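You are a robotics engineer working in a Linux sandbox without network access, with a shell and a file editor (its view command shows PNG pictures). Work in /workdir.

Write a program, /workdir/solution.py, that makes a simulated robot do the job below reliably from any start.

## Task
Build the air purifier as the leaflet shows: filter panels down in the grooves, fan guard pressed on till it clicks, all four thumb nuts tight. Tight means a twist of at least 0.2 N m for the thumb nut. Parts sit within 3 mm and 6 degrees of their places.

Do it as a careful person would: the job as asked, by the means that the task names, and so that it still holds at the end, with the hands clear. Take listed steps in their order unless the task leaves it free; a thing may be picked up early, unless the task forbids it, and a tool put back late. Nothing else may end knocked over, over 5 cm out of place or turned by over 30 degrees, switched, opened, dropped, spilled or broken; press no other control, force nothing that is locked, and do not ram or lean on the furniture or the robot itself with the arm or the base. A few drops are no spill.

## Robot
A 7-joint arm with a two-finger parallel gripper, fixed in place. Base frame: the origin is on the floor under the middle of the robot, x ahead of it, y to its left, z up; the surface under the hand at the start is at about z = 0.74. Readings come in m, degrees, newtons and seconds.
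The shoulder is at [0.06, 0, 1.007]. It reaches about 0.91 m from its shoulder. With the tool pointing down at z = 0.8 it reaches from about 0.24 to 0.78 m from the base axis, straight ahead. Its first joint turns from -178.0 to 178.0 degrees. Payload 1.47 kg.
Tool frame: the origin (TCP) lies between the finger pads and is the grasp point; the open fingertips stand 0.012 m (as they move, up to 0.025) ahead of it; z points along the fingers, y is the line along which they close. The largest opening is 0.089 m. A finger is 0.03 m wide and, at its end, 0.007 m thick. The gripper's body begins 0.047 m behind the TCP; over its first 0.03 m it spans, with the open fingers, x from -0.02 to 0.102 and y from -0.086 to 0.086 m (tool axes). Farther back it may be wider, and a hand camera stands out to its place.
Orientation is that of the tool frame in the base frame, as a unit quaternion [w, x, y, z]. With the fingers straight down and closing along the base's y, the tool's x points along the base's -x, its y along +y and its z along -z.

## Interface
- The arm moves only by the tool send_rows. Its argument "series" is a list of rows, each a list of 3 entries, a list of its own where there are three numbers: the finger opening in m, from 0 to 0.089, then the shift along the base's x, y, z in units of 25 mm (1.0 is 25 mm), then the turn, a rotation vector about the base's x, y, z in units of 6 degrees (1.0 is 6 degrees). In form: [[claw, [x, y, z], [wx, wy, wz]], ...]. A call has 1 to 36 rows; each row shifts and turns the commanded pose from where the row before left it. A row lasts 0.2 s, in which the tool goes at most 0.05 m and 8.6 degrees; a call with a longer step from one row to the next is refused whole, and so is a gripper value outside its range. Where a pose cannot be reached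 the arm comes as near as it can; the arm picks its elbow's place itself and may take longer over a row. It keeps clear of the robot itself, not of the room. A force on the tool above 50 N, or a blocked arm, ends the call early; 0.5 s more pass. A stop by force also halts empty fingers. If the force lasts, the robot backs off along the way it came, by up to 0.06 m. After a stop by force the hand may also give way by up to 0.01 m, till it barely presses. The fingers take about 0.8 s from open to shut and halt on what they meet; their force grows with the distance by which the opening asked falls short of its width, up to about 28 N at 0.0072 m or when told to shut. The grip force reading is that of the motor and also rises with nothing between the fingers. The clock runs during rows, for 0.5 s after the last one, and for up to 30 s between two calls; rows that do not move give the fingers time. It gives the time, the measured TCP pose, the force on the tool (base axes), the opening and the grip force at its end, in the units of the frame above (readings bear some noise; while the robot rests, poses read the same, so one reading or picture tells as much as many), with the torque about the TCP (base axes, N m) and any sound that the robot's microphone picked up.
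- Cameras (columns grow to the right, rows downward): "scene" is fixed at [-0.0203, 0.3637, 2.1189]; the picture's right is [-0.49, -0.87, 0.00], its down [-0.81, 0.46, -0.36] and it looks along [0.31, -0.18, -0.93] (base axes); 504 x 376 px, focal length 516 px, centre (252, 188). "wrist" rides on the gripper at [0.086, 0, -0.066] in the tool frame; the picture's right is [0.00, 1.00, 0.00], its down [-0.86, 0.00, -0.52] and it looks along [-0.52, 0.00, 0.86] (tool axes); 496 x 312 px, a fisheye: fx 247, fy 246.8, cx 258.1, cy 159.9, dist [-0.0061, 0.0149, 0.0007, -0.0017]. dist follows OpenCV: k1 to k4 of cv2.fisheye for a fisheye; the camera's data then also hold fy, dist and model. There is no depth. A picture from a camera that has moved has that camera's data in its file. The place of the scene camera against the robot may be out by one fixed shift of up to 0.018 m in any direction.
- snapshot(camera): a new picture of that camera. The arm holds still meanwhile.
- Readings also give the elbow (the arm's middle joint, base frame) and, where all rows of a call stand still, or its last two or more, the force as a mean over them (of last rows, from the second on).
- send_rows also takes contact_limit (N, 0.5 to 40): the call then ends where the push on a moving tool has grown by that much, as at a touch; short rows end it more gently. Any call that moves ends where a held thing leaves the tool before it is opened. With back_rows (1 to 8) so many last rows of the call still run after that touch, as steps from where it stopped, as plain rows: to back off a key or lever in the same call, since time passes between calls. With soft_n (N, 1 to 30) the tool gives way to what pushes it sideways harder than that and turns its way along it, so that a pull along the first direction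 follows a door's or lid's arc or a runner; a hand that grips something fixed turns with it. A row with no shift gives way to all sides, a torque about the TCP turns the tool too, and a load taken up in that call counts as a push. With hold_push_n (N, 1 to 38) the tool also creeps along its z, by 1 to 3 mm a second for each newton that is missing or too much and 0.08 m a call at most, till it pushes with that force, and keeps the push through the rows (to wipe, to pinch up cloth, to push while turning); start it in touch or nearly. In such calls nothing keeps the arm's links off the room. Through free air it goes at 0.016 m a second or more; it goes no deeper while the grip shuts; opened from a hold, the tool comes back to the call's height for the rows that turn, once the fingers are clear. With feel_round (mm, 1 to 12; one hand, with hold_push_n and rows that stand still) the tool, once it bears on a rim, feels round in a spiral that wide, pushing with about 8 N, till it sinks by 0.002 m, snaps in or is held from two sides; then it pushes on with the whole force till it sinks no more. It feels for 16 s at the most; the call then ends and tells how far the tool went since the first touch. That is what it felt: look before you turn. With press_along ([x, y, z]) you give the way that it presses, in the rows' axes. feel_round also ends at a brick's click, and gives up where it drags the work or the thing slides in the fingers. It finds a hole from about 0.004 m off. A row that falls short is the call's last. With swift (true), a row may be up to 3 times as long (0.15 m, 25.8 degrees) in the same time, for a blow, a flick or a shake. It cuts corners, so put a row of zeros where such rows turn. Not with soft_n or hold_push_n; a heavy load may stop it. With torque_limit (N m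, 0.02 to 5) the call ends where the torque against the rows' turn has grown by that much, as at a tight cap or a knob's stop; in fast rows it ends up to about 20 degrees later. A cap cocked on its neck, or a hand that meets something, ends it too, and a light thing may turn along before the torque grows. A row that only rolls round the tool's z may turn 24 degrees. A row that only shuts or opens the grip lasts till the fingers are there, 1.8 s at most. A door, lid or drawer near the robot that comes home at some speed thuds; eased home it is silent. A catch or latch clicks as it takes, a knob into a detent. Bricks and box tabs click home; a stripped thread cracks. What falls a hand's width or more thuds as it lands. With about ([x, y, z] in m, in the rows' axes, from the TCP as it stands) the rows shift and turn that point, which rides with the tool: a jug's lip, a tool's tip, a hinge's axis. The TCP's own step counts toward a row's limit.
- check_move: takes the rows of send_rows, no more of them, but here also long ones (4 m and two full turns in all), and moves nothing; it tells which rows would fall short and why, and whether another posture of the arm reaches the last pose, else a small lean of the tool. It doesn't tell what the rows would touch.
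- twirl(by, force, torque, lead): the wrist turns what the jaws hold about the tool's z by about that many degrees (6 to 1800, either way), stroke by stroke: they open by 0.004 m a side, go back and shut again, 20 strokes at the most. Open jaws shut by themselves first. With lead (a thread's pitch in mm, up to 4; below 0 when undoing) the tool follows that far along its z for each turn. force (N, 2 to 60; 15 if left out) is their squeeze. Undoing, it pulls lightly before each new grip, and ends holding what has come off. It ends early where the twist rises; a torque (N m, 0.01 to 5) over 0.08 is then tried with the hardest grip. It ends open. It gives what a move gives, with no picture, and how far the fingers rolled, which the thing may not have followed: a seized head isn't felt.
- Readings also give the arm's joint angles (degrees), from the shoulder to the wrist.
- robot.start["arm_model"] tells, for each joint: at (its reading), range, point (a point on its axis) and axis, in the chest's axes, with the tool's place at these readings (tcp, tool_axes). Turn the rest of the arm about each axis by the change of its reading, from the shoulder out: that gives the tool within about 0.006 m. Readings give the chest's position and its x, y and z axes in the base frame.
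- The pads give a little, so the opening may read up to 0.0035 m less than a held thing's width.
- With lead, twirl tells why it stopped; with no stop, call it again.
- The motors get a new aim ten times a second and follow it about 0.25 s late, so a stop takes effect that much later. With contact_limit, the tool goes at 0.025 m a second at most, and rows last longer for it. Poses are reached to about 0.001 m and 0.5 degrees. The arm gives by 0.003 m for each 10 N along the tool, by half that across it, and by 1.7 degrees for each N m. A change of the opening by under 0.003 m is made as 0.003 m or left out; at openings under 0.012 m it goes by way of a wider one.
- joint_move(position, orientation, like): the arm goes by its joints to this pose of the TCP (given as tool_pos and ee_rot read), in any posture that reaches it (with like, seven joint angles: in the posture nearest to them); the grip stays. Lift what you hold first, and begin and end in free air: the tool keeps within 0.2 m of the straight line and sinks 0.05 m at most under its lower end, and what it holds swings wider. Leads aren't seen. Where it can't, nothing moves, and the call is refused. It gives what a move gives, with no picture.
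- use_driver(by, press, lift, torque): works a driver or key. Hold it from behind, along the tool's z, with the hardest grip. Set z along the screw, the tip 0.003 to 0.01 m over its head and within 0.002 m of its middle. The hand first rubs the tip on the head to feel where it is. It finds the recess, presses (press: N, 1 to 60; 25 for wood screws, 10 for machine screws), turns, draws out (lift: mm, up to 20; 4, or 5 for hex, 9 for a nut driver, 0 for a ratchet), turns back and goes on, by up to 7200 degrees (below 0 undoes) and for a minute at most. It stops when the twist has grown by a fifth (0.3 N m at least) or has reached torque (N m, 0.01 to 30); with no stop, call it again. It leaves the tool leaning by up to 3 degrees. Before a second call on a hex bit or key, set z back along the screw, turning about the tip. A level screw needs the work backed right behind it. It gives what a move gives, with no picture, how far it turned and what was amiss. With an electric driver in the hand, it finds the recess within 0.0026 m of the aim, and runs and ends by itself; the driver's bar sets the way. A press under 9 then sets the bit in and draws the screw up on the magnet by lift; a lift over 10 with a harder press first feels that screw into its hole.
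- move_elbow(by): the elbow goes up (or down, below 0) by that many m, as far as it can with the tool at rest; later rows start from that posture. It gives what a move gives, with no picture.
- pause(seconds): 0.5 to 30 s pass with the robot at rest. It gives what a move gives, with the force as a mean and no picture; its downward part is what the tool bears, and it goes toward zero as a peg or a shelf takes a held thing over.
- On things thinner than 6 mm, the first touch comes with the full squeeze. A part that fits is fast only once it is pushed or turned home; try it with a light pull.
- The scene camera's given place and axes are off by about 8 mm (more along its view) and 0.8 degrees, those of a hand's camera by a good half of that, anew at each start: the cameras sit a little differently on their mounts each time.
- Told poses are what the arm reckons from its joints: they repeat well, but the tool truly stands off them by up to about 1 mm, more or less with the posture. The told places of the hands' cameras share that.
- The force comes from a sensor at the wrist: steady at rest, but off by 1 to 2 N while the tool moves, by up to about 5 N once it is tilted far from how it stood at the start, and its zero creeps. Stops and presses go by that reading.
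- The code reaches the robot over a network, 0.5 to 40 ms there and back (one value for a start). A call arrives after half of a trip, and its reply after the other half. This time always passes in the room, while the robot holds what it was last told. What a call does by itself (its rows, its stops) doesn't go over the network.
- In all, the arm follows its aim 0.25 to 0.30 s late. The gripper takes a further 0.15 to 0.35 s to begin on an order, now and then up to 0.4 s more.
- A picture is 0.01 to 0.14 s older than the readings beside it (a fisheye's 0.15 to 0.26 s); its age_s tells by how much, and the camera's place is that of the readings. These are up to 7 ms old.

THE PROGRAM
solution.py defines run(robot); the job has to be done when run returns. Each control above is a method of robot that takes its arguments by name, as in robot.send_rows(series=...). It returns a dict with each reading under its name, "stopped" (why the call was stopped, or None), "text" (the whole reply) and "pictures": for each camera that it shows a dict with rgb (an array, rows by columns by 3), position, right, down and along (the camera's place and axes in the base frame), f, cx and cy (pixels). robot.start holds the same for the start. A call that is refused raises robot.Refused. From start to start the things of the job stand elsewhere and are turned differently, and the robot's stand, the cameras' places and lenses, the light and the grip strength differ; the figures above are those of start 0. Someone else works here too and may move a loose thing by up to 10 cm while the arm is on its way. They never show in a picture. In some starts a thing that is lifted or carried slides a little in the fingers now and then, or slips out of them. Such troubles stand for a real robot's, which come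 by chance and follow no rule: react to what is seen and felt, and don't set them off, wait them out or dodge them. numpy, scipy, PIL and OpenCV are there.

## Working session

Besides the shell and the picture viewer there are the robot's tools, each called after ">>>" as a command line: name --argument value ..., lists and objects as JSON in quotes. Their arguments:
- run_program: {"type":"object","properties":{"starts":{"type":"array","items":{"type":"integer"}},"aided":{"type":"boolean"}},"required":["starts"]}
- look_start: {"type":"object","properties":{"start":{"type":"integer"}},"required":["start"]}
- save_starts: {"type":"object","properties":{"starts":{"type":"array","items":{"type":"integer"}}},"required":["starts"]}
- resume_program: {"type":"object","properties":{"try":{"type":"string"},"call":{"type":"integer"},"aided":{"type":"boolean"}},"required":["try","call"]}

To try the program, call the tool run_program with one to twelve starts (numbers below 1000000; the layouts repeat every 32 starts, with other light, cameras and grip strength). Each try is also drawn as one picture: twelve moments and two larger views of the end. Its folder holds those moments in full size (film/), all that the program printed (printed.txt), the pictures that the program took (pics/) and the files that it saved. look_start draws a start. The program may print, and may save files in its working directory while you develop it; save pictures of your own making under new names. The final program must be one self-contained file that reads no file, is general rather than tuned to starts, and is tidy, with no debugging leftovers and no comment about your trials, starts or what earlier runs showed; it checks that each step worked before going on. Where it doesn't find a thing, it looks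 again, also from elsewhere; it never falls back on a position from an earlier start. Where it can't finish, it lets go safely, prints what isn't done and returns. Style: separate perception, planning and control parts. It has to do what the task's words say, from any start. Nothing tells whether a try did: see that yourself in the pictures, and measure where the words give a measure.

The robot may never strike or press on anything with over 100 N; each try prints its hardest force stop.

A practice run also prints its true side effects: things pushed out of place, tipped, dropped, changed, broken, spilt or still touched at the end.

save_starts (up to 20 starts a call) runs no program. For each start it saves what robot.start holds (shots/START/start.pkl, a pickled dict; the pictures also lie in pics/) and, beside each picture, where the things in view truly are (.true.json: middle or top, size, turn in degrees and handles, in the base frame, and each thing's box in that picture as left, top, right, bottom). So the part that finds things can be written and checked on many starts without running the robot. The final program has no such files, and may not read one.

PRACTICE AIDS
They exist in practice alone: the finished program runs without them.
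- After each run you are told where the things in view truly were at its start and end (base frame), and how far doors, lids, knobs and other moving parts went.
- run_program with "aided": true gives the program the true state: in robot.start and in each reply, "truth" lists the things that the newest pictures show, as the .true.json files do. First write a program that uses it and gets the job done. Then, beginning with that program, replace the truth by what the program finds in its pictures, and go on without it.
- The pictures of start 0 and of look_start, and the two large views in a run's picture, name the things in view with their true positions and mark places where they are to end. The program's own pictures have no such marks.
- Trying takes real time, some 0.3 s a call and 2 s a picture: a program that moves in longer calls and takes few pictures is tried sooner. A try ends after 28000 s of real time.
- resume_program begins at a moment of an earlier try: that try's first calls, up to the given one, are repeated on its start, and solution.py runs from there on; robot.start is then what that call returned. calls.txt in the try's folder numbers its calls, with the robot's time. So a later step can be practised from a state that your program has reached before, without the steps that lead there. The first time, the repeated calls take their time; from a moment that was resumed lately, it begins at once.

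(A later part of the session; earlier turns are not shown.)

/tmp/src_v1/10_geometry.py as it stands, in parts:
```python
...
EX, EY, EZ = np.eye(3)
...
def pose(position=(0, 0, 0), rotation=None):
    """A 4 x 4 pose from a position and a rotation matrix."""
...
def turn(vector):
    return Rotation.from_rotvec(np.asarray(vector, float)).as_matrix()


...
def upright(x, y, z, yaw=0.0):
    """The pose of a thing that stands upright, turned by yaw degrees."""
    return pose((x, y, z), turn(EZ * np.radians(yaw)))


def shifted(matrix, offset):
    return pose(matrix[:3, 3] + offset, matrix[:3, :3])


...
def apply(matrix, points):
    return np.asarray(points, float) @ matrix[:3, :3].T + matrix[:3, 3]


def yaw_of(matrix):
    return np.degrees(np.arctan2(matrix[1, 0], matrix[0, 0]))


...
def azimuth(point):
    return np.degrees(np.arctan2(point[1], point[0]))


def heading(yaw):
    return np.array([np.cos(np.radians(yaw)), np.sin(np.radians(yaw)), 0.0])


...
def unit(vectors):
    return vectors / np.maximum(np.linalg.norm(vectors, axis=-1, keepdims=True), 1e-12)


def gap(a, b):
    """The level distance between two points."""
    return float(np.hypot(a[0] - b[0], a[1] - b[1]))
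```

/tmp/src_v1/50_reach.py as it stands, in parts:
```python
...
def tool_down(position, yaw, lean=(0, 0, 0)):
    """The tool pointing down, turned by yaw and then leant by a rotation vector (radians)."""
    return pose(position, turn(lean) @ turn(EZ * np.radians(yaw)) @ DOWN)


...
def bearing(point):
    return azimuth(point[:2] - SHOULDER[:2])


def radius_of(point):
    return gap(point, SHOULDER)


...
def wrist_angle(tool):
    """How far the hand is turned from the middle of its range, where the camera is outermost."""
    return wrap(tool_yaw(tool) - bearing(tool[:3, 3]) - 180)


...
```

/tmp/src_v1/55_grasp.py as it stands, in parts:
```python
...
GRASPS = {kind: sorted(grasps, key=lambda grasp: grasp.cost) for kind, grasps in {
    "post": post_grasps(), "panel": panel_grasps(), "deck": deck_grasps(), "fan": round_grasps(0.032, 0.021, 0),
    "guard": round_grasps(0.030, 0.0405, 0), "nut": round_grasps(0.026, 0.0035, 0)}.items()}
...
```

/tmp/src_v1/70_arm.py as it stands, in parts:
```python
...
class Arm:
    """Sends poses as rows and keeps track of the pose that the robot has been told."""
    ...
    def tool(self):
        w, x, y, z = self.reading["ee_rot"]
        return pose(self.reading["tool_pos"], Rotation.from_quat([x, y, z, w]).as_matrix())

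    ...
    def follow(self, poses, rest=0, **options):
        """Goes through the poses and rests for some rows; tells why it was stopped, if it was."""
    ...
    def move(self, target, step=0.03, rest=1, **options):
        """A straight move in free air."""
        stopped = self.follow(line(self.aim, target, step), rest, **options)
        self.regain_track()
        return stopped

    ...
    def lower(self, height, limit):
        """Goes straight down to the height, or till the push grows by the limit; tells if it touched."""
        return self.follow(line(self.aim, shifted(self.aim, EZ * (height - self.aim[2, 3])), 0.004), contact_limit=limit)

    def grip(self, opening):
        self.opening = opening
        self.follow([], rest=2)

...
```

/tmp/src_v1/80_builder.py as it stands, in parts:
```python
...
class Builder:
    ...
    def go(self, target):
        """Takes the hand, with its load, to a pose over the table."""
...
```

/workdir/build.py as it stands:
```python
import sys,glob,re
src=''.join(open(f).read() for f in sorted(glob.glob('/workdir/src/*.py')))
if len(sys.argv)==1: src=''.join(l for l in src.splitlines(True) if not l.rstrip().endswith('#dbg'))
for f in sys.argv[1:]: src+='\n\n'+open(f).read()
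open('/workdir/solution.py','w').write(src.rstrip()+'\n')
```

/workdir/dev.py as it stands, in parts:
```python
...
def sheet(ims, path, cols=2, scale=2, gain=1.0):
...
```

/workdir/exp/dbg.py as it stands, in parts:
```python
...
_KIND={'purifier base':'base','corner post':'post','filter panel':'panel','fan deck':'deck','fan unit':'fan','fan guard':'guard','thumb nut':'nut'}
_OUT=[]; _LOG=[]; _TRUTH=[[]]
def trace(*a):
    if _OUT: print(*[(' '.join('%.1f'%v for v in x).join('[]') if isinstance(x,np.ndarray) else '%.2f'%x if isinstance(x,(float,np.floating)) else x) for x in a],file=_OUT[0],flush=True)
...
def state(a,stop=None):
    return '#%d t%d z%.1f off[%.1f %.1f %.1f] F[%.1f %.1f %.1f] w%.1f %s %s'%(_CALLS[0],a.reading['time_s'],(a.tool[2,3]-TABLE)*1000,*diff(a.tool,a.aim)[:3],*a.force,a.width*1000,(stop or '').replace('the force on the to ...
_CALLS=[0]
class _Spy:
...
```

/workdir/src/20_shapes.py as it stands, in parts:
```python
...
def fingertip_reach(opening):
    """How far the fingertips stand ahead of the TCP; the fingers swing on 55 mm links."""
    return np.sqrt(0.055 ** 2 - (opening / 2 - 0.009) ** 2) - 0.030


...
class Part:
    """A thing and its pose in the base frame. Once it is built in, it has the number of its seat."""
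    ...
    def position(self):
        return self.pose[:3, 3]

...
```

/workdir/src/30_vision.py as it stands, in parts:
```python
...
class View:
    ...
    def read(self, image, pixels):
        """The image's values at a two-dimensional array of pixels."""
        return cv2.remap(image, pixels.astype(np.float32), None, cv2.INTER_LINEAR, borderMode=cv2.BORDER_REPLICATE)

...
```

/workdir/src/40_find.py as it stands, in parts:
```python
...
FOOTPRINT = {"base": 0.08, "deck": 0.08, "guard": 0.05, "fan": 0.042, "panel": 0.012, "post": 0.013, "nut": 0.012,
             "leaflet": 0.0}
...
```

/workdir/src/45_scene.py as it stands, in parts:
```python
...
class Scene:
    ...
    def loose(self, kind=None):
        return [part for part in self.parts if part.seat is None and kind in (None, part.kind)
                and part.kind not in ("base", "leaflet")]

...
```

```bash
cd /workdir && ls exp; cat > exp/flat0.py <<'E'
def tparts(truth):
    return [Part(_KIND[t['name']],upright(t['centre'][0],t['centre'][1],t['foot_top_z'][0],t['yaw'])) for t in truth if t['name'] in _KIND]
def run(robot):
    _OUT.append(open('out.txt','w')); robot=_Spy(robot)
    b=Builder(robot); arm=b.arm; b.scene.parts=tparts(robot.start['truth'])
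    trace(robot.start['truth'][0]); trace([(p.kind,(p.position*1000).round().tolist(),round(yaw_of(p.pose))) for p in b.scene.parts])
    panel=max(b.scene.loose('panel'),key=lambda p:p.position[0]); g=GRASPS['panel'][0]
    g=min(GRASPS['panel'][:2],key=lambda g:abs(wrist_angle(panel.pose@g.hold))); tool=panel.pose@g.hold
    arm.grip(0.028); b.go(shifted(tool,0.06*EZ)); arm.move(tool); arm.grip(0); trace(state(arm))
    arm.move(shifted(tool,0.13*EZ))
    relief=b.relief(but=panel); best=[]
    for x,y in product(np.arange(0.36,0.6,0.01),np.arange(-0.45,0.55,0.01)):
        if radius_of((x,y))<0.62: best.append((min(gap((x,y),p.position)-FOOTPRINT[p.kind]-(0.05 if p.kind=='panel' else 0) for p in b.scene.parts),x,y))
    trace(sorted(best)[::-1][:3]); _,x,y=max(best)
    t=tool_down((x,y,0.84),bearing((x,y))+90); b.go(shifted(t,0.12*EZ)); arm.move(t)
    t2=pose(t[:3,3]-0.028*EZ,t[:3,:3]@turn(EX*np.radians(25))); arm.move(t2); arm.grip(0.07); arm.move(shifted(t2,-0.08*t2[:3,2])); arm.move(shifted(t,0.05*EZ),rest=3)
    r=robot.snapshot(camera='wrist'); r=robot.snapshot(camera='scene'); trace([t for t in r['truth'] if 'panel' in t['name']],_CALLS[0])
E
python build.py exp/dbg.py exp/flat0.py
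```

```text
dbg.py
e1.py
e2.py
e3.py
e4.py
e5.py
e6.py
lib.py
```

>>> run_program --starts '[9]' --aided true

```text
start 9: the program ran to its end; ended at 25 s after 13 calls; force stops 0; side effects: none; picture: runs/012_start9/film.png
truly, at the start (base frame, m): purifier base middle [0.478, 0.077, 0.807], turned 8.0 degrees; corner post middle [0.365, 0.383, 0.785], turned 160.0 degrees; corner post middle [0.62, 0.373, 0.785], turned 164.0 degrees; corner post middle [0.513, 0.382, 0.785], turned 60.0 degrees; corner post middle [0.597, 0.427, 0.785], turned 6.0 degrees; filter panel middle [0.322, 0.269, 0.794], turned -94.0 degrees; filter panel middle [0.382, 0.265, 0.794], turned -94.0 degrees; filter panel middle [0.442, 0.261, 0.794], turned -94.0 degrees; filter panel middle [0.502, 0.257, 0.794], turned -94.0 degrees; fan deck middle [0.551, -0.216, 0.755], turned -88.0 degrees; fan unit middle [0.354, -0.127, 0.756], turned 83.0 degrees; fan guard middle [0.347, -0.27, 0.766], turned -80.0 degrees; thumb nut middle [0.689, -0.372, 0.748], turned 146.0 degrees; thumb nut middle [0.538, -0.369, 0.748], turned 36.0 degrees; thumb nut middle [0.654, -0.441, 0.748], turned 22.0 degrees; thumb nut middle [0.708, -0.237, 0.748], turned -78.0 degrees
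truly, at the end (base frame, m): purifier base middle [0.478, 0.077, 0.807], turned 8.0 degrees; corner post middle [0.365, 0.383, 0.785], turned 160.0 degrees; corner post middle [0.62, 0.373, 0.785], turned 164.0 degrees; corner post middle [0.513, 0.382, 0.785], turned 60.0 degrees; corner post middle [0.597, 0.427, 0.785], turned 6.0 degrees; filter panel middle [0.322, 0.269, 0.794], turned -94.0 degrees; filter panel middle [0.382, 0.265, 0.794], turned -94.0 degrees; filter panel middle [0.442, 0.261, 0.794], turned -94.0 degrees; filter panel middle [0.361, 0.542, 0.746], turned 151.0 degrees; fan deck middle [0.551, -0.216, 0.755], turned -88.0 degrees; fan unit middle [0.354, -0.127, 0.756], turned 83.0 degrees; fan guard middle [0.347, -0.27, 0.766], turned -80.0 degrees; thumb nut middle [0.689, -0.372, 0.748], turned 146.0 degrees; thumb nut middle [0.538, -0.369, 0.748], turned 36.0 degrees; thumb nut middle [0.654, -0.441, 0.748], turned 22.0 degrees; thumb nut middle [0.708, -0.237, 0.748], turned -78.0 degrees
```

```bash
cd /workdir && cat runs/012_start9/out.txt | cut -c1-900; ls runs/012_start9/pics; cat runs/012_start9/calls.txt | tail -4 | cut -c1-150; python - <<'E'
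import dev,glob,numpy as np
from PIL import Image
f=sorted(glob.glob('runs/012_start9/pics/*.png'))[-2:]
dev.sheet([np.array(Image.open(x).convert('RGB')) for x in f],'/tmp/a.png',cols=2,scale=2)
E
```

```text
{'name': 'purifier base', 'centre': [0.478, 0.077, 0.807], 'size': [0.168, 0.168, 0.134], 'yaw': 8.0, 'tilt': 0, 'foot_top_z': [0.74, 0.874]}
[('base', [478.0, 77.0, 740.0], 8), ('post', [365.0, 383.0, 740.0], 160), ('post', [620.0, 373.0, 740.0], 164), ('post', [513.0, 382.0, 740.0], 60), ('post', [597.0, 427.0, 740.0], 6), ('panel', [322.0, 269.0, 750.0], -94), ('panel', [382.0, 265.0, 750.0], -94), ('panel', [442.0, 261.0, 750.0], -94), ('panel', [502.0, 257.0, 750.0], -94), ('deck', [551.0, -216.0, 740.0], -88), ('fan', [354.0, -127.0, 740.0], 83), ('guard', [347.0, -270.0, 740.0], -80), ('nut', [689.0, -372.0, 740.0], 146), ('nut', [538.0, -369.0, 740.0], 36), ('nut', [654.0, -441.0, 740.0], 22), ('nut', [708.0, -237.0, 740.0], -78)]
 go #2 t7 z161.6 off[0.0 -0.1 -0.2] F[0.1 0.1 -0.4] w28.4  
#4 t9 z101.8 off[0.3 -0.1 -0.0] F[-0.1 0.0 -0.1] w11.9  
[(0.14407959765673034, np.float64(0.36), np.float64(0.5400000000000009)), (0.13947607071745688, np.float64(0.41000000000000003), np.float64(-0.45)), (0.1376406139405859, np.float64(0.4), np.float64(-0.45))]
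 go #6 t16 z219.7 off[-0.3 0.4 -0.2] F[0.0 0.3 -0.6] w11.9  
[{'name': 'filter panel', 'centre': [0.322, 0.269, 0.794], 'size': [0.113, 0.012, 0.089], 'yaw': -94.0, 'tilt': 0, 'foot_top_z': [0.75, 0.839]}, {'name': 'filter panel', 'centre': [0.382, 0.265, 0.794], 'size': [0.113, 0.012, 0.089], 'yaw': -94.0, 'tilt': 0, 'foot_top_z': [0.75, 0.839]}, {'name': 'filter panel', 'centre': [0.442, 0.261, 0.794], 'size': [0.113, 0.012, 0.089], 'yaw': -94.0, 'tilt': 0, 'foot_top_z': [0.75, 0.839]}, {'name': 'filter panel', 'centre': [0.361, 0.542, 0.746], 'size': [0.113, 0.012, 0.089], 'yaw': 151.0, 'tilt': 90, 'foot_top_z': [0.74, 0.752]}] 13
000_scene.json
000_scene.png
000_wrist.json
000_wrist.png
015_wrist.json
015_wrist.png
016_scene.json
016_scene.png
10 23.4 s send_rows
11 25.4 s send_rows
12 25.4 s snapshot
13 25.4 s snapshot
```

View /tmp/a.png

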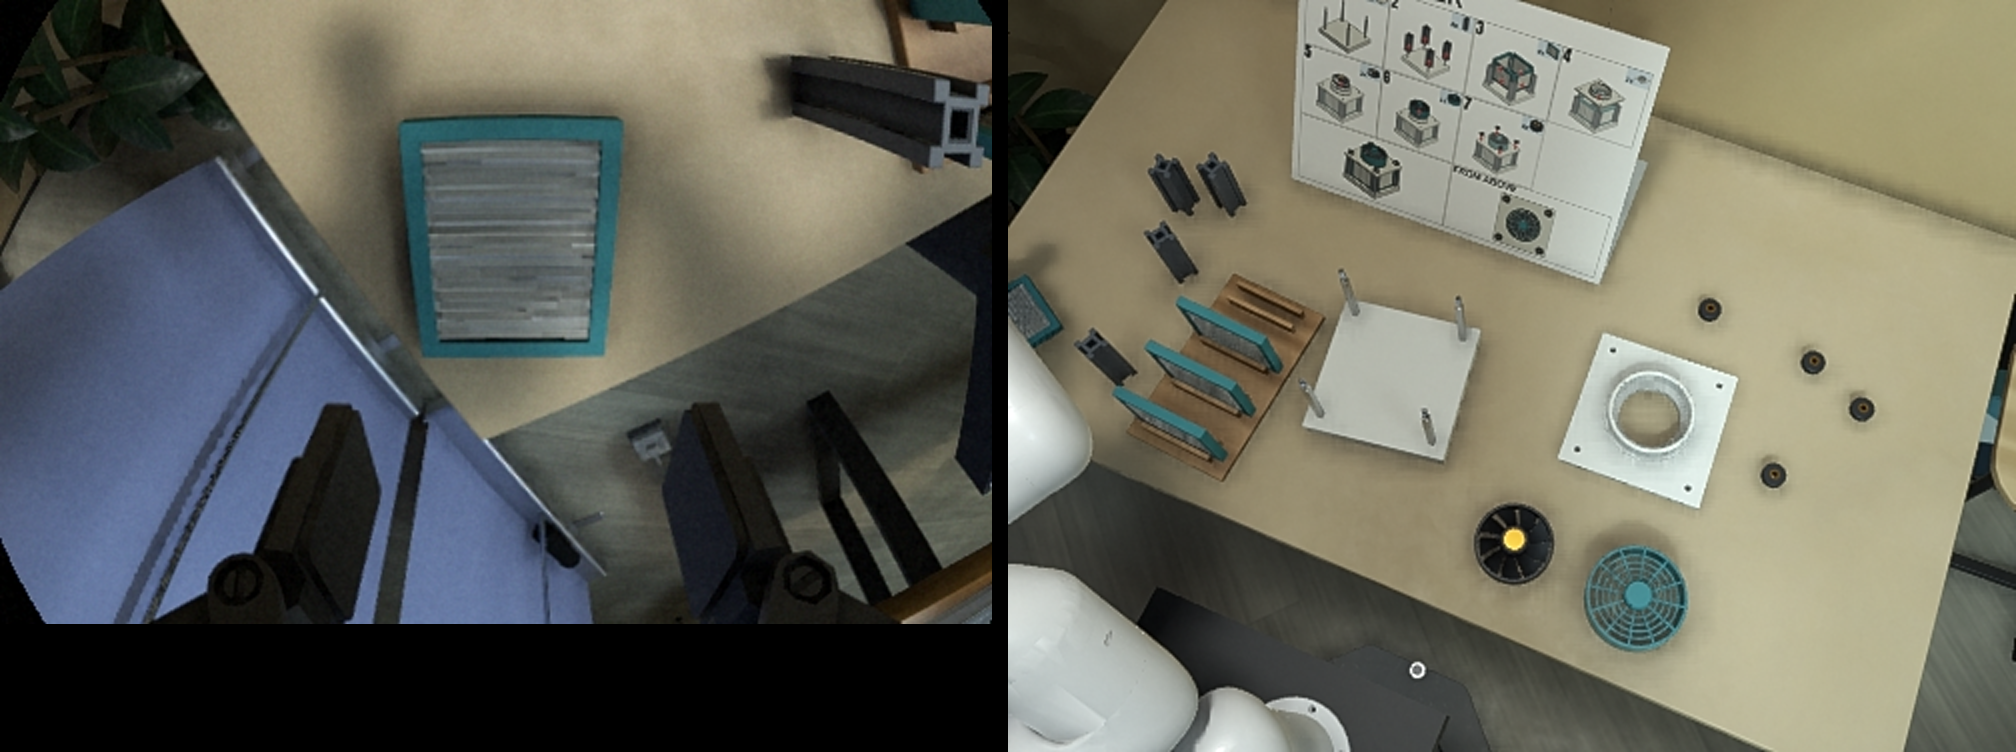

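```bash
cd /workdir && cat > exp/flat1.py <<'E'
def pan(robot):
    r=robot.snapshot(camera='wrist'); T=[t for t in r['truth'] if 'panel' in t['name'] and t['centre'][1]>0.34]
    return T[0] if T else None
def short(t): return t and (t['centre'],t['yaw'],t['tilt'],t['foot_top_z'])
def run(robot):
    _OUT.append(open('out.txt','w')); robot=_Spy(robot)
    arm=Arm(robot) if 'wrist' in robot.start['pictures'] else None
    c=np.array([0.361,0.542,0.74]); yaw=151; L=heading(yaw); W=heading(yaw+90)
    arm.grip(0.0)
    for name,off in (('table',0.075*W),('frame',0.044*W),('media',0*W)):
        p=c+off+EZ*fingertip_reach(0.0)
        arm.move(tool_down(p+0.025*EZ,yaw),rest=2); f0=arm.force
        arm.lower(p[2]-0.004,3); arm.follow([shifted(arm.aim,-0.001*EZ)],rest=3)
        trace(name,(arm.tool[2,3]-p[2])*1000,arm.force-f0,state(arm)); arm.move(tool_down(p+0.025*EZ,yaw))
    # edge grasp
    arm.grip(0.089); p=c+EZ*fingertip_reach(0.089)
    arm.move(tool_down(p+0.02*EZ,yaw),rest=2); trace(short(pan(robot)))
    s=arm.lower(p[2]+0.002,8); trace('edge',(arm.tool[2,3]-p[2])*1000,state(arm,s),short(pan(robot)))
    arm.move(tool_down(p+0.03*EZ,yaw),rest=2); t=pan(robot); trace(short(t))
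    # bar pinch
    c=np.array([*t['centre'][:2],0.74]); arm.grip(0.03); p=c+0.0405*W+EZ*fingertip_reach(0.03)
    arm.move(tool_down(p+0.02*EZ,yaw),rest=2); s=arm.lower(p[2]+0.002,3); trace('bar',(arm.tool[2,3]-p[2])*1000,state(arm,s))
    for w in (0.024,0.018,0.012,0.0):
        d=fingertip_reach(w)-fingertip_reach(arm.opening); arm.opening=w; arm.follow([shifted(arm.aim,EZ*d*(w>0))],rest=4); trace(w,state(arm))
    arm.move(shifted(arm.aim,0.02*EZ),step=0.004,rest=3); trace('lift',state(arm),short(pan(robot)))
_init=Arm.__init__
def _ai(s,robot):
    if 'wrist' not in robot.start['pictures']: robot.start=robot.snapshot(camera='wrist')
    _init(s,robot); s.opening=min(0.089,s.width)
Arm.__init__=_ai
E
sed -i "s/arm=Arm(robot) if .*/arm=Arm(robot)/" exp/flat1.py; python build.py exp/dbg.py exp/flat1.py
```

```text
(no output)
```

>>> resume_program --try "012_start9" --call 12 --aided true

```text
start 9: the program ran to its end; ended at 66 s after 29 calls; force stops 0; side effects: none; picture: runs/013_start9/film.png
truly, at the start (base frame, m): purifier base middle [0.478, 0.077, 0.807], turned 8.0 degrees; corner post middle [0.365, 0.383, 0.785], turned 160.0 degrees; corner post middle [0.62, 0.373, 0.785], turned 164.0 degrees; corner post middle [0.513, 0.382, 0.785], turned 60.0 degrees; corner post middle [0.597, 0.427, 0.785], turned 6.0 degrees; filter panel middle [0.322, 0.269, 0.794], turned -94.0 degrees; filter panel middle [0.382, 0.265, 0.794], turned -94.0 degrees; filter panel middle [0.442, 0.261, 0.794], turned -94.0 degrees; filter panel middle [0.502, 0.257, 0.794], turned -94.0 degrees; fan deck middle [0.551, -0.216, 0.755], turned -88.0 degrees; fan unit middle [0.354, -0.127, 0.756], turned 83.0 degrees; fan guard middle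 [0.347, -0.27, 0.766], turned -80.0 degrees; thumb nut middle [0.689, -0.372, 0.748], turned 146.0 degrees; thumb nut middle [0.538, -0.369, 0.748], turned 36.0 degrees; thumb nut middle [0.654, -0.441, 0.748], turned 22.0 degrees; thumb nut middle [0.708, -0.237, 0.748], turned -78.0 degrees
truly, at the end (base frame, m): purifier base middle [0.478, 0.077, 0.807], turned 8.0 degrees; corner post middle [0.365, 0.383, 0.785], turned 160.0 degrees; corner post middle [0.62, 0.373, 0.785], turned 164.0 degrees; corner post middle [0.513, 0.382, 0.785], turned 60.0 degrees; corner post middle [0.597, 0.427, 0.785], turned 6.0 degrees; filter panel middle [0.322, 0.269, 0.794], turned -94.0 degrees; filter panel middle [0.382, 0.265, 0.794], turned -94.0 degrees; filter panel middle [0.442, 0.261, 0.794], turned -94.0 degrees; filter panel middle [0.359, 0.539, 0.746], turned 151.0 degrees; fan deck middle [0.551, -0.216, 0.755], turned -88.0 degrees; fan unit middle [0.354, -0.127, 0.756], turned 83.0 degrees; fan guard middle [0.347, -0.27, 0.766], turned -80.0 degrees; thumb nut middle [0.689, -0.372, 0.748], turned 146.0 degrees; thumb nut middle [0.538, -0.369, 0.748], turned 36.0 degrees; thumb nut middle [0.654, -0.441, 0.748], turned 22.0 degrees; thumb nut middle [0.708, -0.237, 0.748], turned -78.0 degrees
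```

```bash
cd /workdir && cat $(ls -d runs/* | tail -1)/out.txt | cut -c1-300
```

```text
table 0.14 [-0.6 -0.7 2.4] #4 t33 z24.4 off[0.4 0.4 0.9] F[-0.5 -0.5 2.1] w0.0  
frame 12.04 [-0.2 -0.2 1.9] #8 t38 z36.3 off[0.5 0.7 1.0] F[-0.2 -0.1 1.8] w0.0  
media 12.04 [-0.3 -0.5 2.4] #12 t44 z36.3 off[-0.1 0.2 1.0] F[-0.3 -0.3 2.2] w0.0  
([0.36, 0.542, 0.746], 151.0, 90, [0.74, 0.752])
edge 10.49 #17 t50 z22.5 off[0.5 0.9 0.0] F[-0.1 0.1 0.5] w88.7 stopped in row 5: touch  ([0.361, 0.542, 0.746], 151.0, 90, [0.74, 0.752])
([0.361, 0.542, 0.746], 151.0, 90, [0.74, 0.752])
bar 12.33 #23 t56 z37.0 off[0.2 0.4 0.0] F[-0.2 0.0 0.9] w29.9 stopped in row 5: touch 
0.02 #24 t57 z37.2 off[0.2 0.4 0.0] F[0.1 -0.1 0.4] w24.1  
0.02 #25 t59 z37.3 off[0.2 0.4 0.1] F[-0.1 0.0 0.1] w18.0  
0.01 #26 t61 z37.4 off[0.2 0.4 0.2] F[-0.1 0.0 -0.2] w11.9  
0.00 #27 t64 z37.4 off[0.2 0.4 0.2] F[-0.1 0.1 -0.2] w0.0  
lift #28 t66 z56.9 off[-0.1 0.1 -0.2] F[-0.2 0.0 -0.1] w0.0   ([0.359, 0.539, 0.746], 151.0, 90, [0.74, 0.752])
```

```bash
cd /workdir && python - <<'E'
s=open('exp/flat1.py').read()
head=s[:s.index('def run')]; tail=s[s.index('_init='):]
open('exp/flatlib.py','w').write(head+tail+'''
def frame_of(t): return np.array([*t['centre'][:2],0.74]),t['yaw'],heading(t['yaw']),heading(t['yaw']+90)
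def close_level(arm,ws):
    for w in ws:
        d=fingertip_reach(w)-fingertip_reach(arm.opening); arm.opening=w; arm.follow([shifted(arm.aim,-arm.aim[:3,2]*d)],rest=4); trace(w*1000,state(arm),arm.reading['grip_force'])
''')
E
cat > exp/flat2.py <<'E'
def run(robot):
    _OUT.append(open('out.txt','w')); robot=_Spy(robot); arm=Arm(robot)
    c,yaw,L,W=frame_of(pan(robot))
    # friction of the fingertips on the table, and of the panel on the table
    arm.grip(0.0)
    for name,p in (('table',c-0.08*W),('panel',c+0.012*EZ)):
        p=p+EZ*fingertip_reach(0); arm.move(tool_down(p+0.03*EZ,yaw),rest=3); f0=arm.force
        arm.lower(p[2]-0.004,3); arm.follow([shifted(arm.aim,-0.002*EZ)],rest=3); trace(name,arm.force-f0)
        for k in range(4): arm.follow([shifted(arm.aim,-0.0008*L)],rest=3); f=arm.force-f0; trace('  ',f,np.hypot(*f[:2])/f[2])
        arm.move(tool_down(p+0.03*EZ,yaw))
    c,yaw,L,W=frame_of(pan(robot))
    # corner pinch
    corner=c-0.0565*L-0.0445*W; inward=unit(L+W); arm.grip(0.085)
    p=corner+inward*(0.036-0.015)+EZ*fingertip_reach(0.085); y=azimuth(inward)
    arm.move(tool_down(p+0.025*EZ,y),rest=2); s=arm.lower(p[2]+0.002,4); trace('corner',state(arm,s))
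    close_level(arm,(0.078,0.074,0.071,0.067,0.063)); trace(short(pan(robot)))
    arm.move(shifted(arm.aim,0.02*EZ),step=0.004,rest=3); trace('lift',state(arm),short(pan(robot)))
    arm.move(shifted(arm.aim,-0.018*EZ),step=0.004); arm.grip(0.089); arm.move(shifted(arm.aim,0.03*EZ))
    # roll in
    c,yaw,L,W=frame_of(pan(robot)); tip=fingertip_reach(0.089)
    def at(push,roll,z):
        R=tool_down((0,0,0),yaw)[:3,:3]@turn(EX*np.radians(roll)); a=c+(0.0445-push)*W+z*EZ
        return pose(a-R@(0,0.0445,tip),R)
    arm.move(at(-0.004,8,0.03)); trace('other tip',apply(arm.tool,(0,-0.0445,tip))[2]); arm.move(at(-0.004,8,0.004),step=0.005); arm.move(at(0.004,8,0.004),step=0.001,rest=2); trace('pushed',state(arm),short(pan(robot)))
    for r in (6,5,4,3,2,1,0): arm.move(at(0.0042,r,0.004),rest=3); trace('roll',r,state(arm),np.array(arm.reading['moment'])*100)
    trace(short(pan(robot))); arm.opening=0.08; arm.follow([],rest=5); trace(state(arm))
    arm.move(shifted(arm.aim,0.02*EZ),step=0.004,rest=3); trace('lift',state(arm),short(pan(robot)))
    arm.opening=0.089; arm.follow([],rest=8); trace('opened',state(arm),short(pan(robot)))
E
python build.py exp/dbg.py exp/flatlib.py exp/flat2.py
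```

```text
(no output)
```

>>> resume_program --try "012_start9" --call 12 --aided true

```text
start 9: the program ran to its end; ended at 97 s after 51 calls; force stops 0; side effects: ap panel3 is still touched; picture: runs/014_start9/film.png
truly, at the start (base frame, m): purifier base middle [0.478, 0.077, 0.807], turned 8.0 degrees; corner post middle [0.365, 0.383, 0.785], turned 160.0 degrees; corner post middle [0.62, 0.373, 0.785], turned 164.0 degrees; corner post middle [0.513, 0.382, 0.785], turned 60.0 degrees; corner post middle [0.597, 0.427, 0.785], turned 6.0 degrees; filter panel middle [0.322, 0.269, 0.794], turned -94.0 degrees; filter panel middle [0.382, 0.265, 0.794], turned -94.0 degrees; filter panel middle [0.442, 0.261, 0.794], turned -94.0 degrees; filter panel middle [0.502, 0.257, 0.794], turned -94.0 degrees; fan deck middle [0.551, -0.216, 0.755], turned -88.0 degrees; fan unit middle [0.354, -0.127, 0.756], turned 83.0 degrees; fan guard middle [0.347, -0.27, 0.766], turned -80.0 degrees; thumb nut middle [0.689, -0.372, 0.748], turned 146.0 degrees; thumb nut middle [0.538, -0.369, 0.748], turned 36.0 degrees; thumb nut middle [0.654, -0.441, 0.748], turned 22.0 degrees; thumb nut middle [0.708, -0.237, 0.748], turned -78.0 degrees
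truly, at the end (base frame, m): purifier base middle [0.478, 0.077, 0.807], turned 8.0 degrees; corner post middle [0.365, 0.383, 0.785], turned 160.0 degrees; corner post middle [0.62, 0.373, 0.785], turned 164.0 degrees; corner post middle [0.513, 0.382, 0.785], turned 60.0 degrees; corner post middle [0.597, 0.427, 0.785], turned 6.0 degrees; filter panel middle [0.322, 0.269, 0.794], turned -94.0 degrees; filter panel middle [0.382, 0.265, 0.794], turned -94.0 degrees; filter panel middle [0.442, 0.261, 0.794], turned -94.0 degrees; filter panel middle [0.362, 0.544, 0.765], turned 151.0 degrees; fan deck middle [0.551, -0.216, 0.755], turned -88.0 degrees; fan unit middle [0.354, -0.127, 0.756], turned 83.0 degrees; fan guard middle [0.347, -0.27, 0.766], turned -80.0 degrees; thumb nut middle [0.689, -0.372, 0.748], turned 146.0 degrees; thumb nut middle [0.538, -0.369, 0.748], turned 36.0 degrees; thumb nut middle [0.654, -0.441, 0.748], turned 22.0 degrees; thumb nut middle [0.708, -0.237, 0.748], turned -78.0 degrees
```

```bash
cd /workdir && cat $(ls -d runs/* | tail -1)/out.txt | cut -c1-300
```

```text
table [-0.8 -1.2 2.7]
   [-1.1 -0.4 2.7] 0.43
   [-1.9 -1.0 3.1] 0.71
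   [-1.8 0.2 2.8] 0.64
   [-1.7 0.1 2.8] 0.59
panel [-0.4 -0.8 3.0]
   [-0.7 0.1 2.9] 0.24
   [-0.3 1.2 2.6] 0.49
   [-1.0 0.4 2.9] 0.35
   [-1.0 0.4 2.8] 0.41
corner #22 t59 z14.8 off[-0.1 -0.0 -0.8] F[-0.4 -0.1 -0.1] w84.7  
78.00 #23 t60 z17.9 off[-0.1 -0.0 -0.2] F[-0.1 0.1 -0.3] w78.0   0.00
74.00 #24 t62 z19.0 off[-0.0 0.1 -0.3] F[-0.2 0.0 -0.3] w73.9   0.00
71.00 #25 t63 z20.2 off[0.1 -0.0 -0.0] F[-0.1 0.1 -0.1] w71.3   0.10
67.00 #26 t65 z21.4 off[0.1 0.1 0.2] F[-0.1 0.3 -0.0] w67.3   0.10
63.00 #27 t67 z21.5 off[0.2 0.1 -0.6] F[-0.1 0.3 -0.1] w63.2   0.10
([0.359, 0.54, 0.746], 151.0, 90, [0.74, 0.752])
lift #29 t69 z42.1 off[0.1 -0.0 -0.0] F[-0.4 0.1 0.0] w63.2   ([0.359, 0.54, 0.746], 151.0, 90, [0.74, 0.752])
other tip 0.78
pushed #37 t80 z21.9 off[-0.1 -0.2 -0.1] F[-0.3 -0.0 0.0] w88.7   ([0.361, 0.543, 0.746], 151.0, 90, [0.74, 0.752])
roll 6 #39 t82 z20.9 off[-0.5 0.1 0.2] F[-0.4 0.0 -0.1] w88.7   [1.0 -9.0 0.0]
roll 5 #40 t83 z20.0 off[0.2 0.4 0.1] F[-0.4 0.0 -0.1] w88.7   [-1.0 -4.0 1.0]
roll 4 #41 t85 z19.3 off[0.1 0.3 0.2] F[-0.3 0.0 -0.1] w88.7   [-2.0 -5.0 1.0]
roll 3 #42 t86 z19.1 off[0.0 0.0 0.5] F[-0.1 0.3 1.5] w89.3   [4.0 -9.0 1.0]
roll 2 #43 t87 z17.8 off[-0.2 -0.1 0.1] F[-0.3 0.1 2.3] w89.3   [-1.0 -8.0 -2.0]
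roll 1 #44 t89 z16.7 off[-0.4 0.2 -0.0] F[-0.4 0.2 1.0] w88.7   [5.0 -5.0 1.0]
roll 0 #45 t90 z15.5 off[-0.3 -0.2 -0.4] F[-0.2 -0.1 0.3] w88.7   [1.0 -3.0 0.0]
([0.361, 0.544, 0.746], 151.0, 90, [0.74, 0.752])
#47 t92 z15.9 off[-0.4 -0.2 0.0] F[-0.3 -0.1 0.6] w88.7  
lift #48 t95 z35.6 off[0.5 0.1 -0.2] F[-0.3 -0.1 -0.4] w88.7   ([0.362, 0.544, 0.766], 151.0, 90, [0.76, 0.772])
opened #50 t97 z35.4 off[0.5 0.1 -0.4] F[-0.3 -0.1 -0.4] w88.7   ([0.362, 0.544, 0.765], 151.0, 90, [0.759, 0.771])
```

```bash
cd /workdir && cat > exp/flat3.py <<'E'
def run(robot):
    _OUT.append(open('out.txt','w')); robot=_Spy(robot); arm=Arm(robot)
    c,yaw,L,W=frame_of(pan(robot)); tip=fingertip_reach(0.089); arm.grip(0.089)
    def at(push,roll,z):
        R=tool_down((0,0,0),yaw)[:3,:3]@turn(EX*np.radians(roll)); a=c+(0.0445-push)*W+z*EZ
        return pose(a-R@(0,0.0445,tip),R)
    arm.move(at(-0.004,8,0.03)); arm.move(at(-0.004,8,0.004),step=0.005); arm.move(at(0.003,8,0.004),step=0.001,rest=2)
    for r in (4,3,2,1,0): arm.move(at(0.003,r,0.004),rest=3); trace('roll',r,state(arm),arm.reading['grip_force'])
    arm.move(shifted(arm.aim,0.012*EZ),step=0.004,rest=3); trace('lift',state(arm),arm.reading['grip_force'],short(pan(robot)))
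    for k in range(3): r=robot.pause(seconds=8); trace('wait',r['width'],r['grip_force'],r['ft_force'],short(pan(robot)))
    arm.grip(0.0); trace('shut',state(arm),arm.reading['grip_force'],short(pan(robot))); arm.follow([],rest=6); trace('shut',state(arm),arm.reading['grip_force'])
    arm.grip(0.089); trace('open',state(arm),arm.reading['grip_force'],short(pan(robot)))
    for k in range(2): r=robot.pause(seconds=8); trace('wait',r['width'],r['grip_force'],r['ft_force'],short(pan(robot)))
E
python build.py exp/dbg.py exp/flatlib.py exp/flat3.py
```

```text
(no output)
```

>>> resume_program --try "012_start9" --call 12 --aided true

```text
start 9: the program ran to its end; ended at 89 s after 27 calls; force stops 0; side effects: none; picture: runs/015_start9/film.png
truly, at the start (base frame, m): purifier base middle [0.478, 0.077, 0.807], turned 8.0 degrees; corner post middle [0.365, 0.383, 0.785], turned 160.0 degrees; corner post middle [0.62, 0.373, 0.785], turned 164.0 degrees; corner post middle [0.513, 0.382, 0.785], turned 60.0 degrees; corner post middle [0.597, 0.427, 0.785], turned 6.0 degrees; filter panel middle [0.322, 0.269, 0.794], turned -94.0 degrees; filter panel middle [0.382, 0.265, 0.794], turned -94.0 degrees; filter panel middle [0.442, 0.261, 0.794], turned -94.0 degrees; filter panel middle [0.502, 0.257, 0.794], turned -94.0 degrees; fan deck middle [0.551, -0.216, 0.755], turned -88.0 degrees; fan unit middle [0.354, -0.127, 0.756], turned 83.0 degrees; fan guard middle [0.347, -0.27, 0.766], turned -80.0 degrees; thumb nut middle [0.689, -0.372, 0.748], turned 146.0 degrees; thumb nut middle [0.538, -0.369, 0.748], turned 36.0 degrees; thumb nut middle [0.654, -0.441, 0.748], turned 22.0 degrees; thumb nut middle [0.708, -0.237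, 0.748], turned -78.0 degrees
truly, at the end (base frame, m): purifier base middle [0.478, 0.077, 0.807], turned 8.0 degrees; corner post middle [0.365, 0.383, 0.785], turned 160.0 degrees; corner post middle [0.62, 0.373, 0.785], turned 164.0 degrees; corner post middle [0.513, 0.382, 0.785], turned 60.0 degrees; corner post middle [0.597, 0.427, 0.785], turned 6.0 degrees; filter panel middle [0.322, 0.269, 0.794], turned -94.0 degrees; filter panel middle [0.382, 0.265, 0.794], turned -94.0 degrees; filter panel middle [0.442, 0.261, 0.794], turned -94.0 degrees; filter panel middle [0.363, 0.545, 0.746], turned 151.0 degrees; fan deck middle [0.551, -0.216, 0.755], turned -88.0 degrees; fan unit middle [0.354, -0.127, 0.756], turned 83.0 degrees; fan guard middle [0.347, -0.27, 0.766], turned -80.0 degrees; thumb nut middle [0.689, -0.372, 0.748], turned 146.0 degrees; thumb nut middle [0.538, -0.369, 0.748], turned 36.0 degrees; thumb nut middle [0.654, -0.441, 0.748], turned 22.0 degrees; thumb nut middle [0.708, -0.237, 0.748], turned -78.0 degrees
```

```bash
cd /workdir && cat $(ls -d runs/* | tail -1)/out.txt | cut -c1-300
```

```text
roll 4 #6 t34 z19.4 off[-0.2 -0.3 0.2] F[-0.1 0.0 -0.2] w88.7   0.10
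roll 3 #7 t36 z19.0 off[0.1 0.1 0.5] F[-0.1 -0.3 0.8] w89.3   0.20
roll 2 #8 t37 z18.0 off[0.1 0.2 0.3] F[-0.0 0.3 2.0] w89.3   0.10
roll 1 #9 t38 z16.9 off[-0.1 0.3 0.1] F[0.1 0.1 0.7] w88.7   0.20
roll 0 #10 t40 z15.7 off[0.2 -0.5 -0.2] F[-0.5 0.1 0.1] w88.7   0.20
lift #11 t42 z28.1 off[0.0 0.1 0.1] F[-0.2 0.1 -0.5] w88.7   0.10 ([0.363, 0.545, 0.758], 151.0, 90, [0.752, 0.764])
wait 0.09 0.70 [-0.1, 0.3, -0.5] ([0.363, 0.545, 0.757], 151.0, 90, [0.751, 0.763])
wait 0.09 0.20 [-0.4, 0.2, -0.6] ([0.363, 0.545, 0.756], 151.0, 90, [0.75, 0.762])
wait 0.09 0.10 [-0.2, 0.3, -0.6] ([0.363, 0.545, 0.755], 151.0, 90, [0.749, 0.761])
shut #19 t69 z28.0 off[0.0 0.1 0.0] F[-0.3 0.2 -0.2] w88.7   25.30 ([0.363, 0.545, 0.754], 151.0, 90, [0.748, 0.76])
shut #21 t71 z28.0 off[0.0 0.1 0.0] F[-0.3 0.2 -0.1] w88.7   25.30
open #22 t72 z27.9 off[0.0 0.1 -0.1] F[-0.3 0.2 -0.4] w88.7   0.20 ([0.363, 0.545, 0.753], 151.0, 90, [0.747, 0.76])
wait 0.09 0.10 [-0.2, 0.2, -0.3] ([0.363, 0.545, 0.746], 151.0, 90, [0.74, 0.752])
wait 0.09 0.10 [-0.2, 0.2, -0.1] ([0.363, 0.545, 0.746], 151.0, 90, [0.74, 0.752])
```

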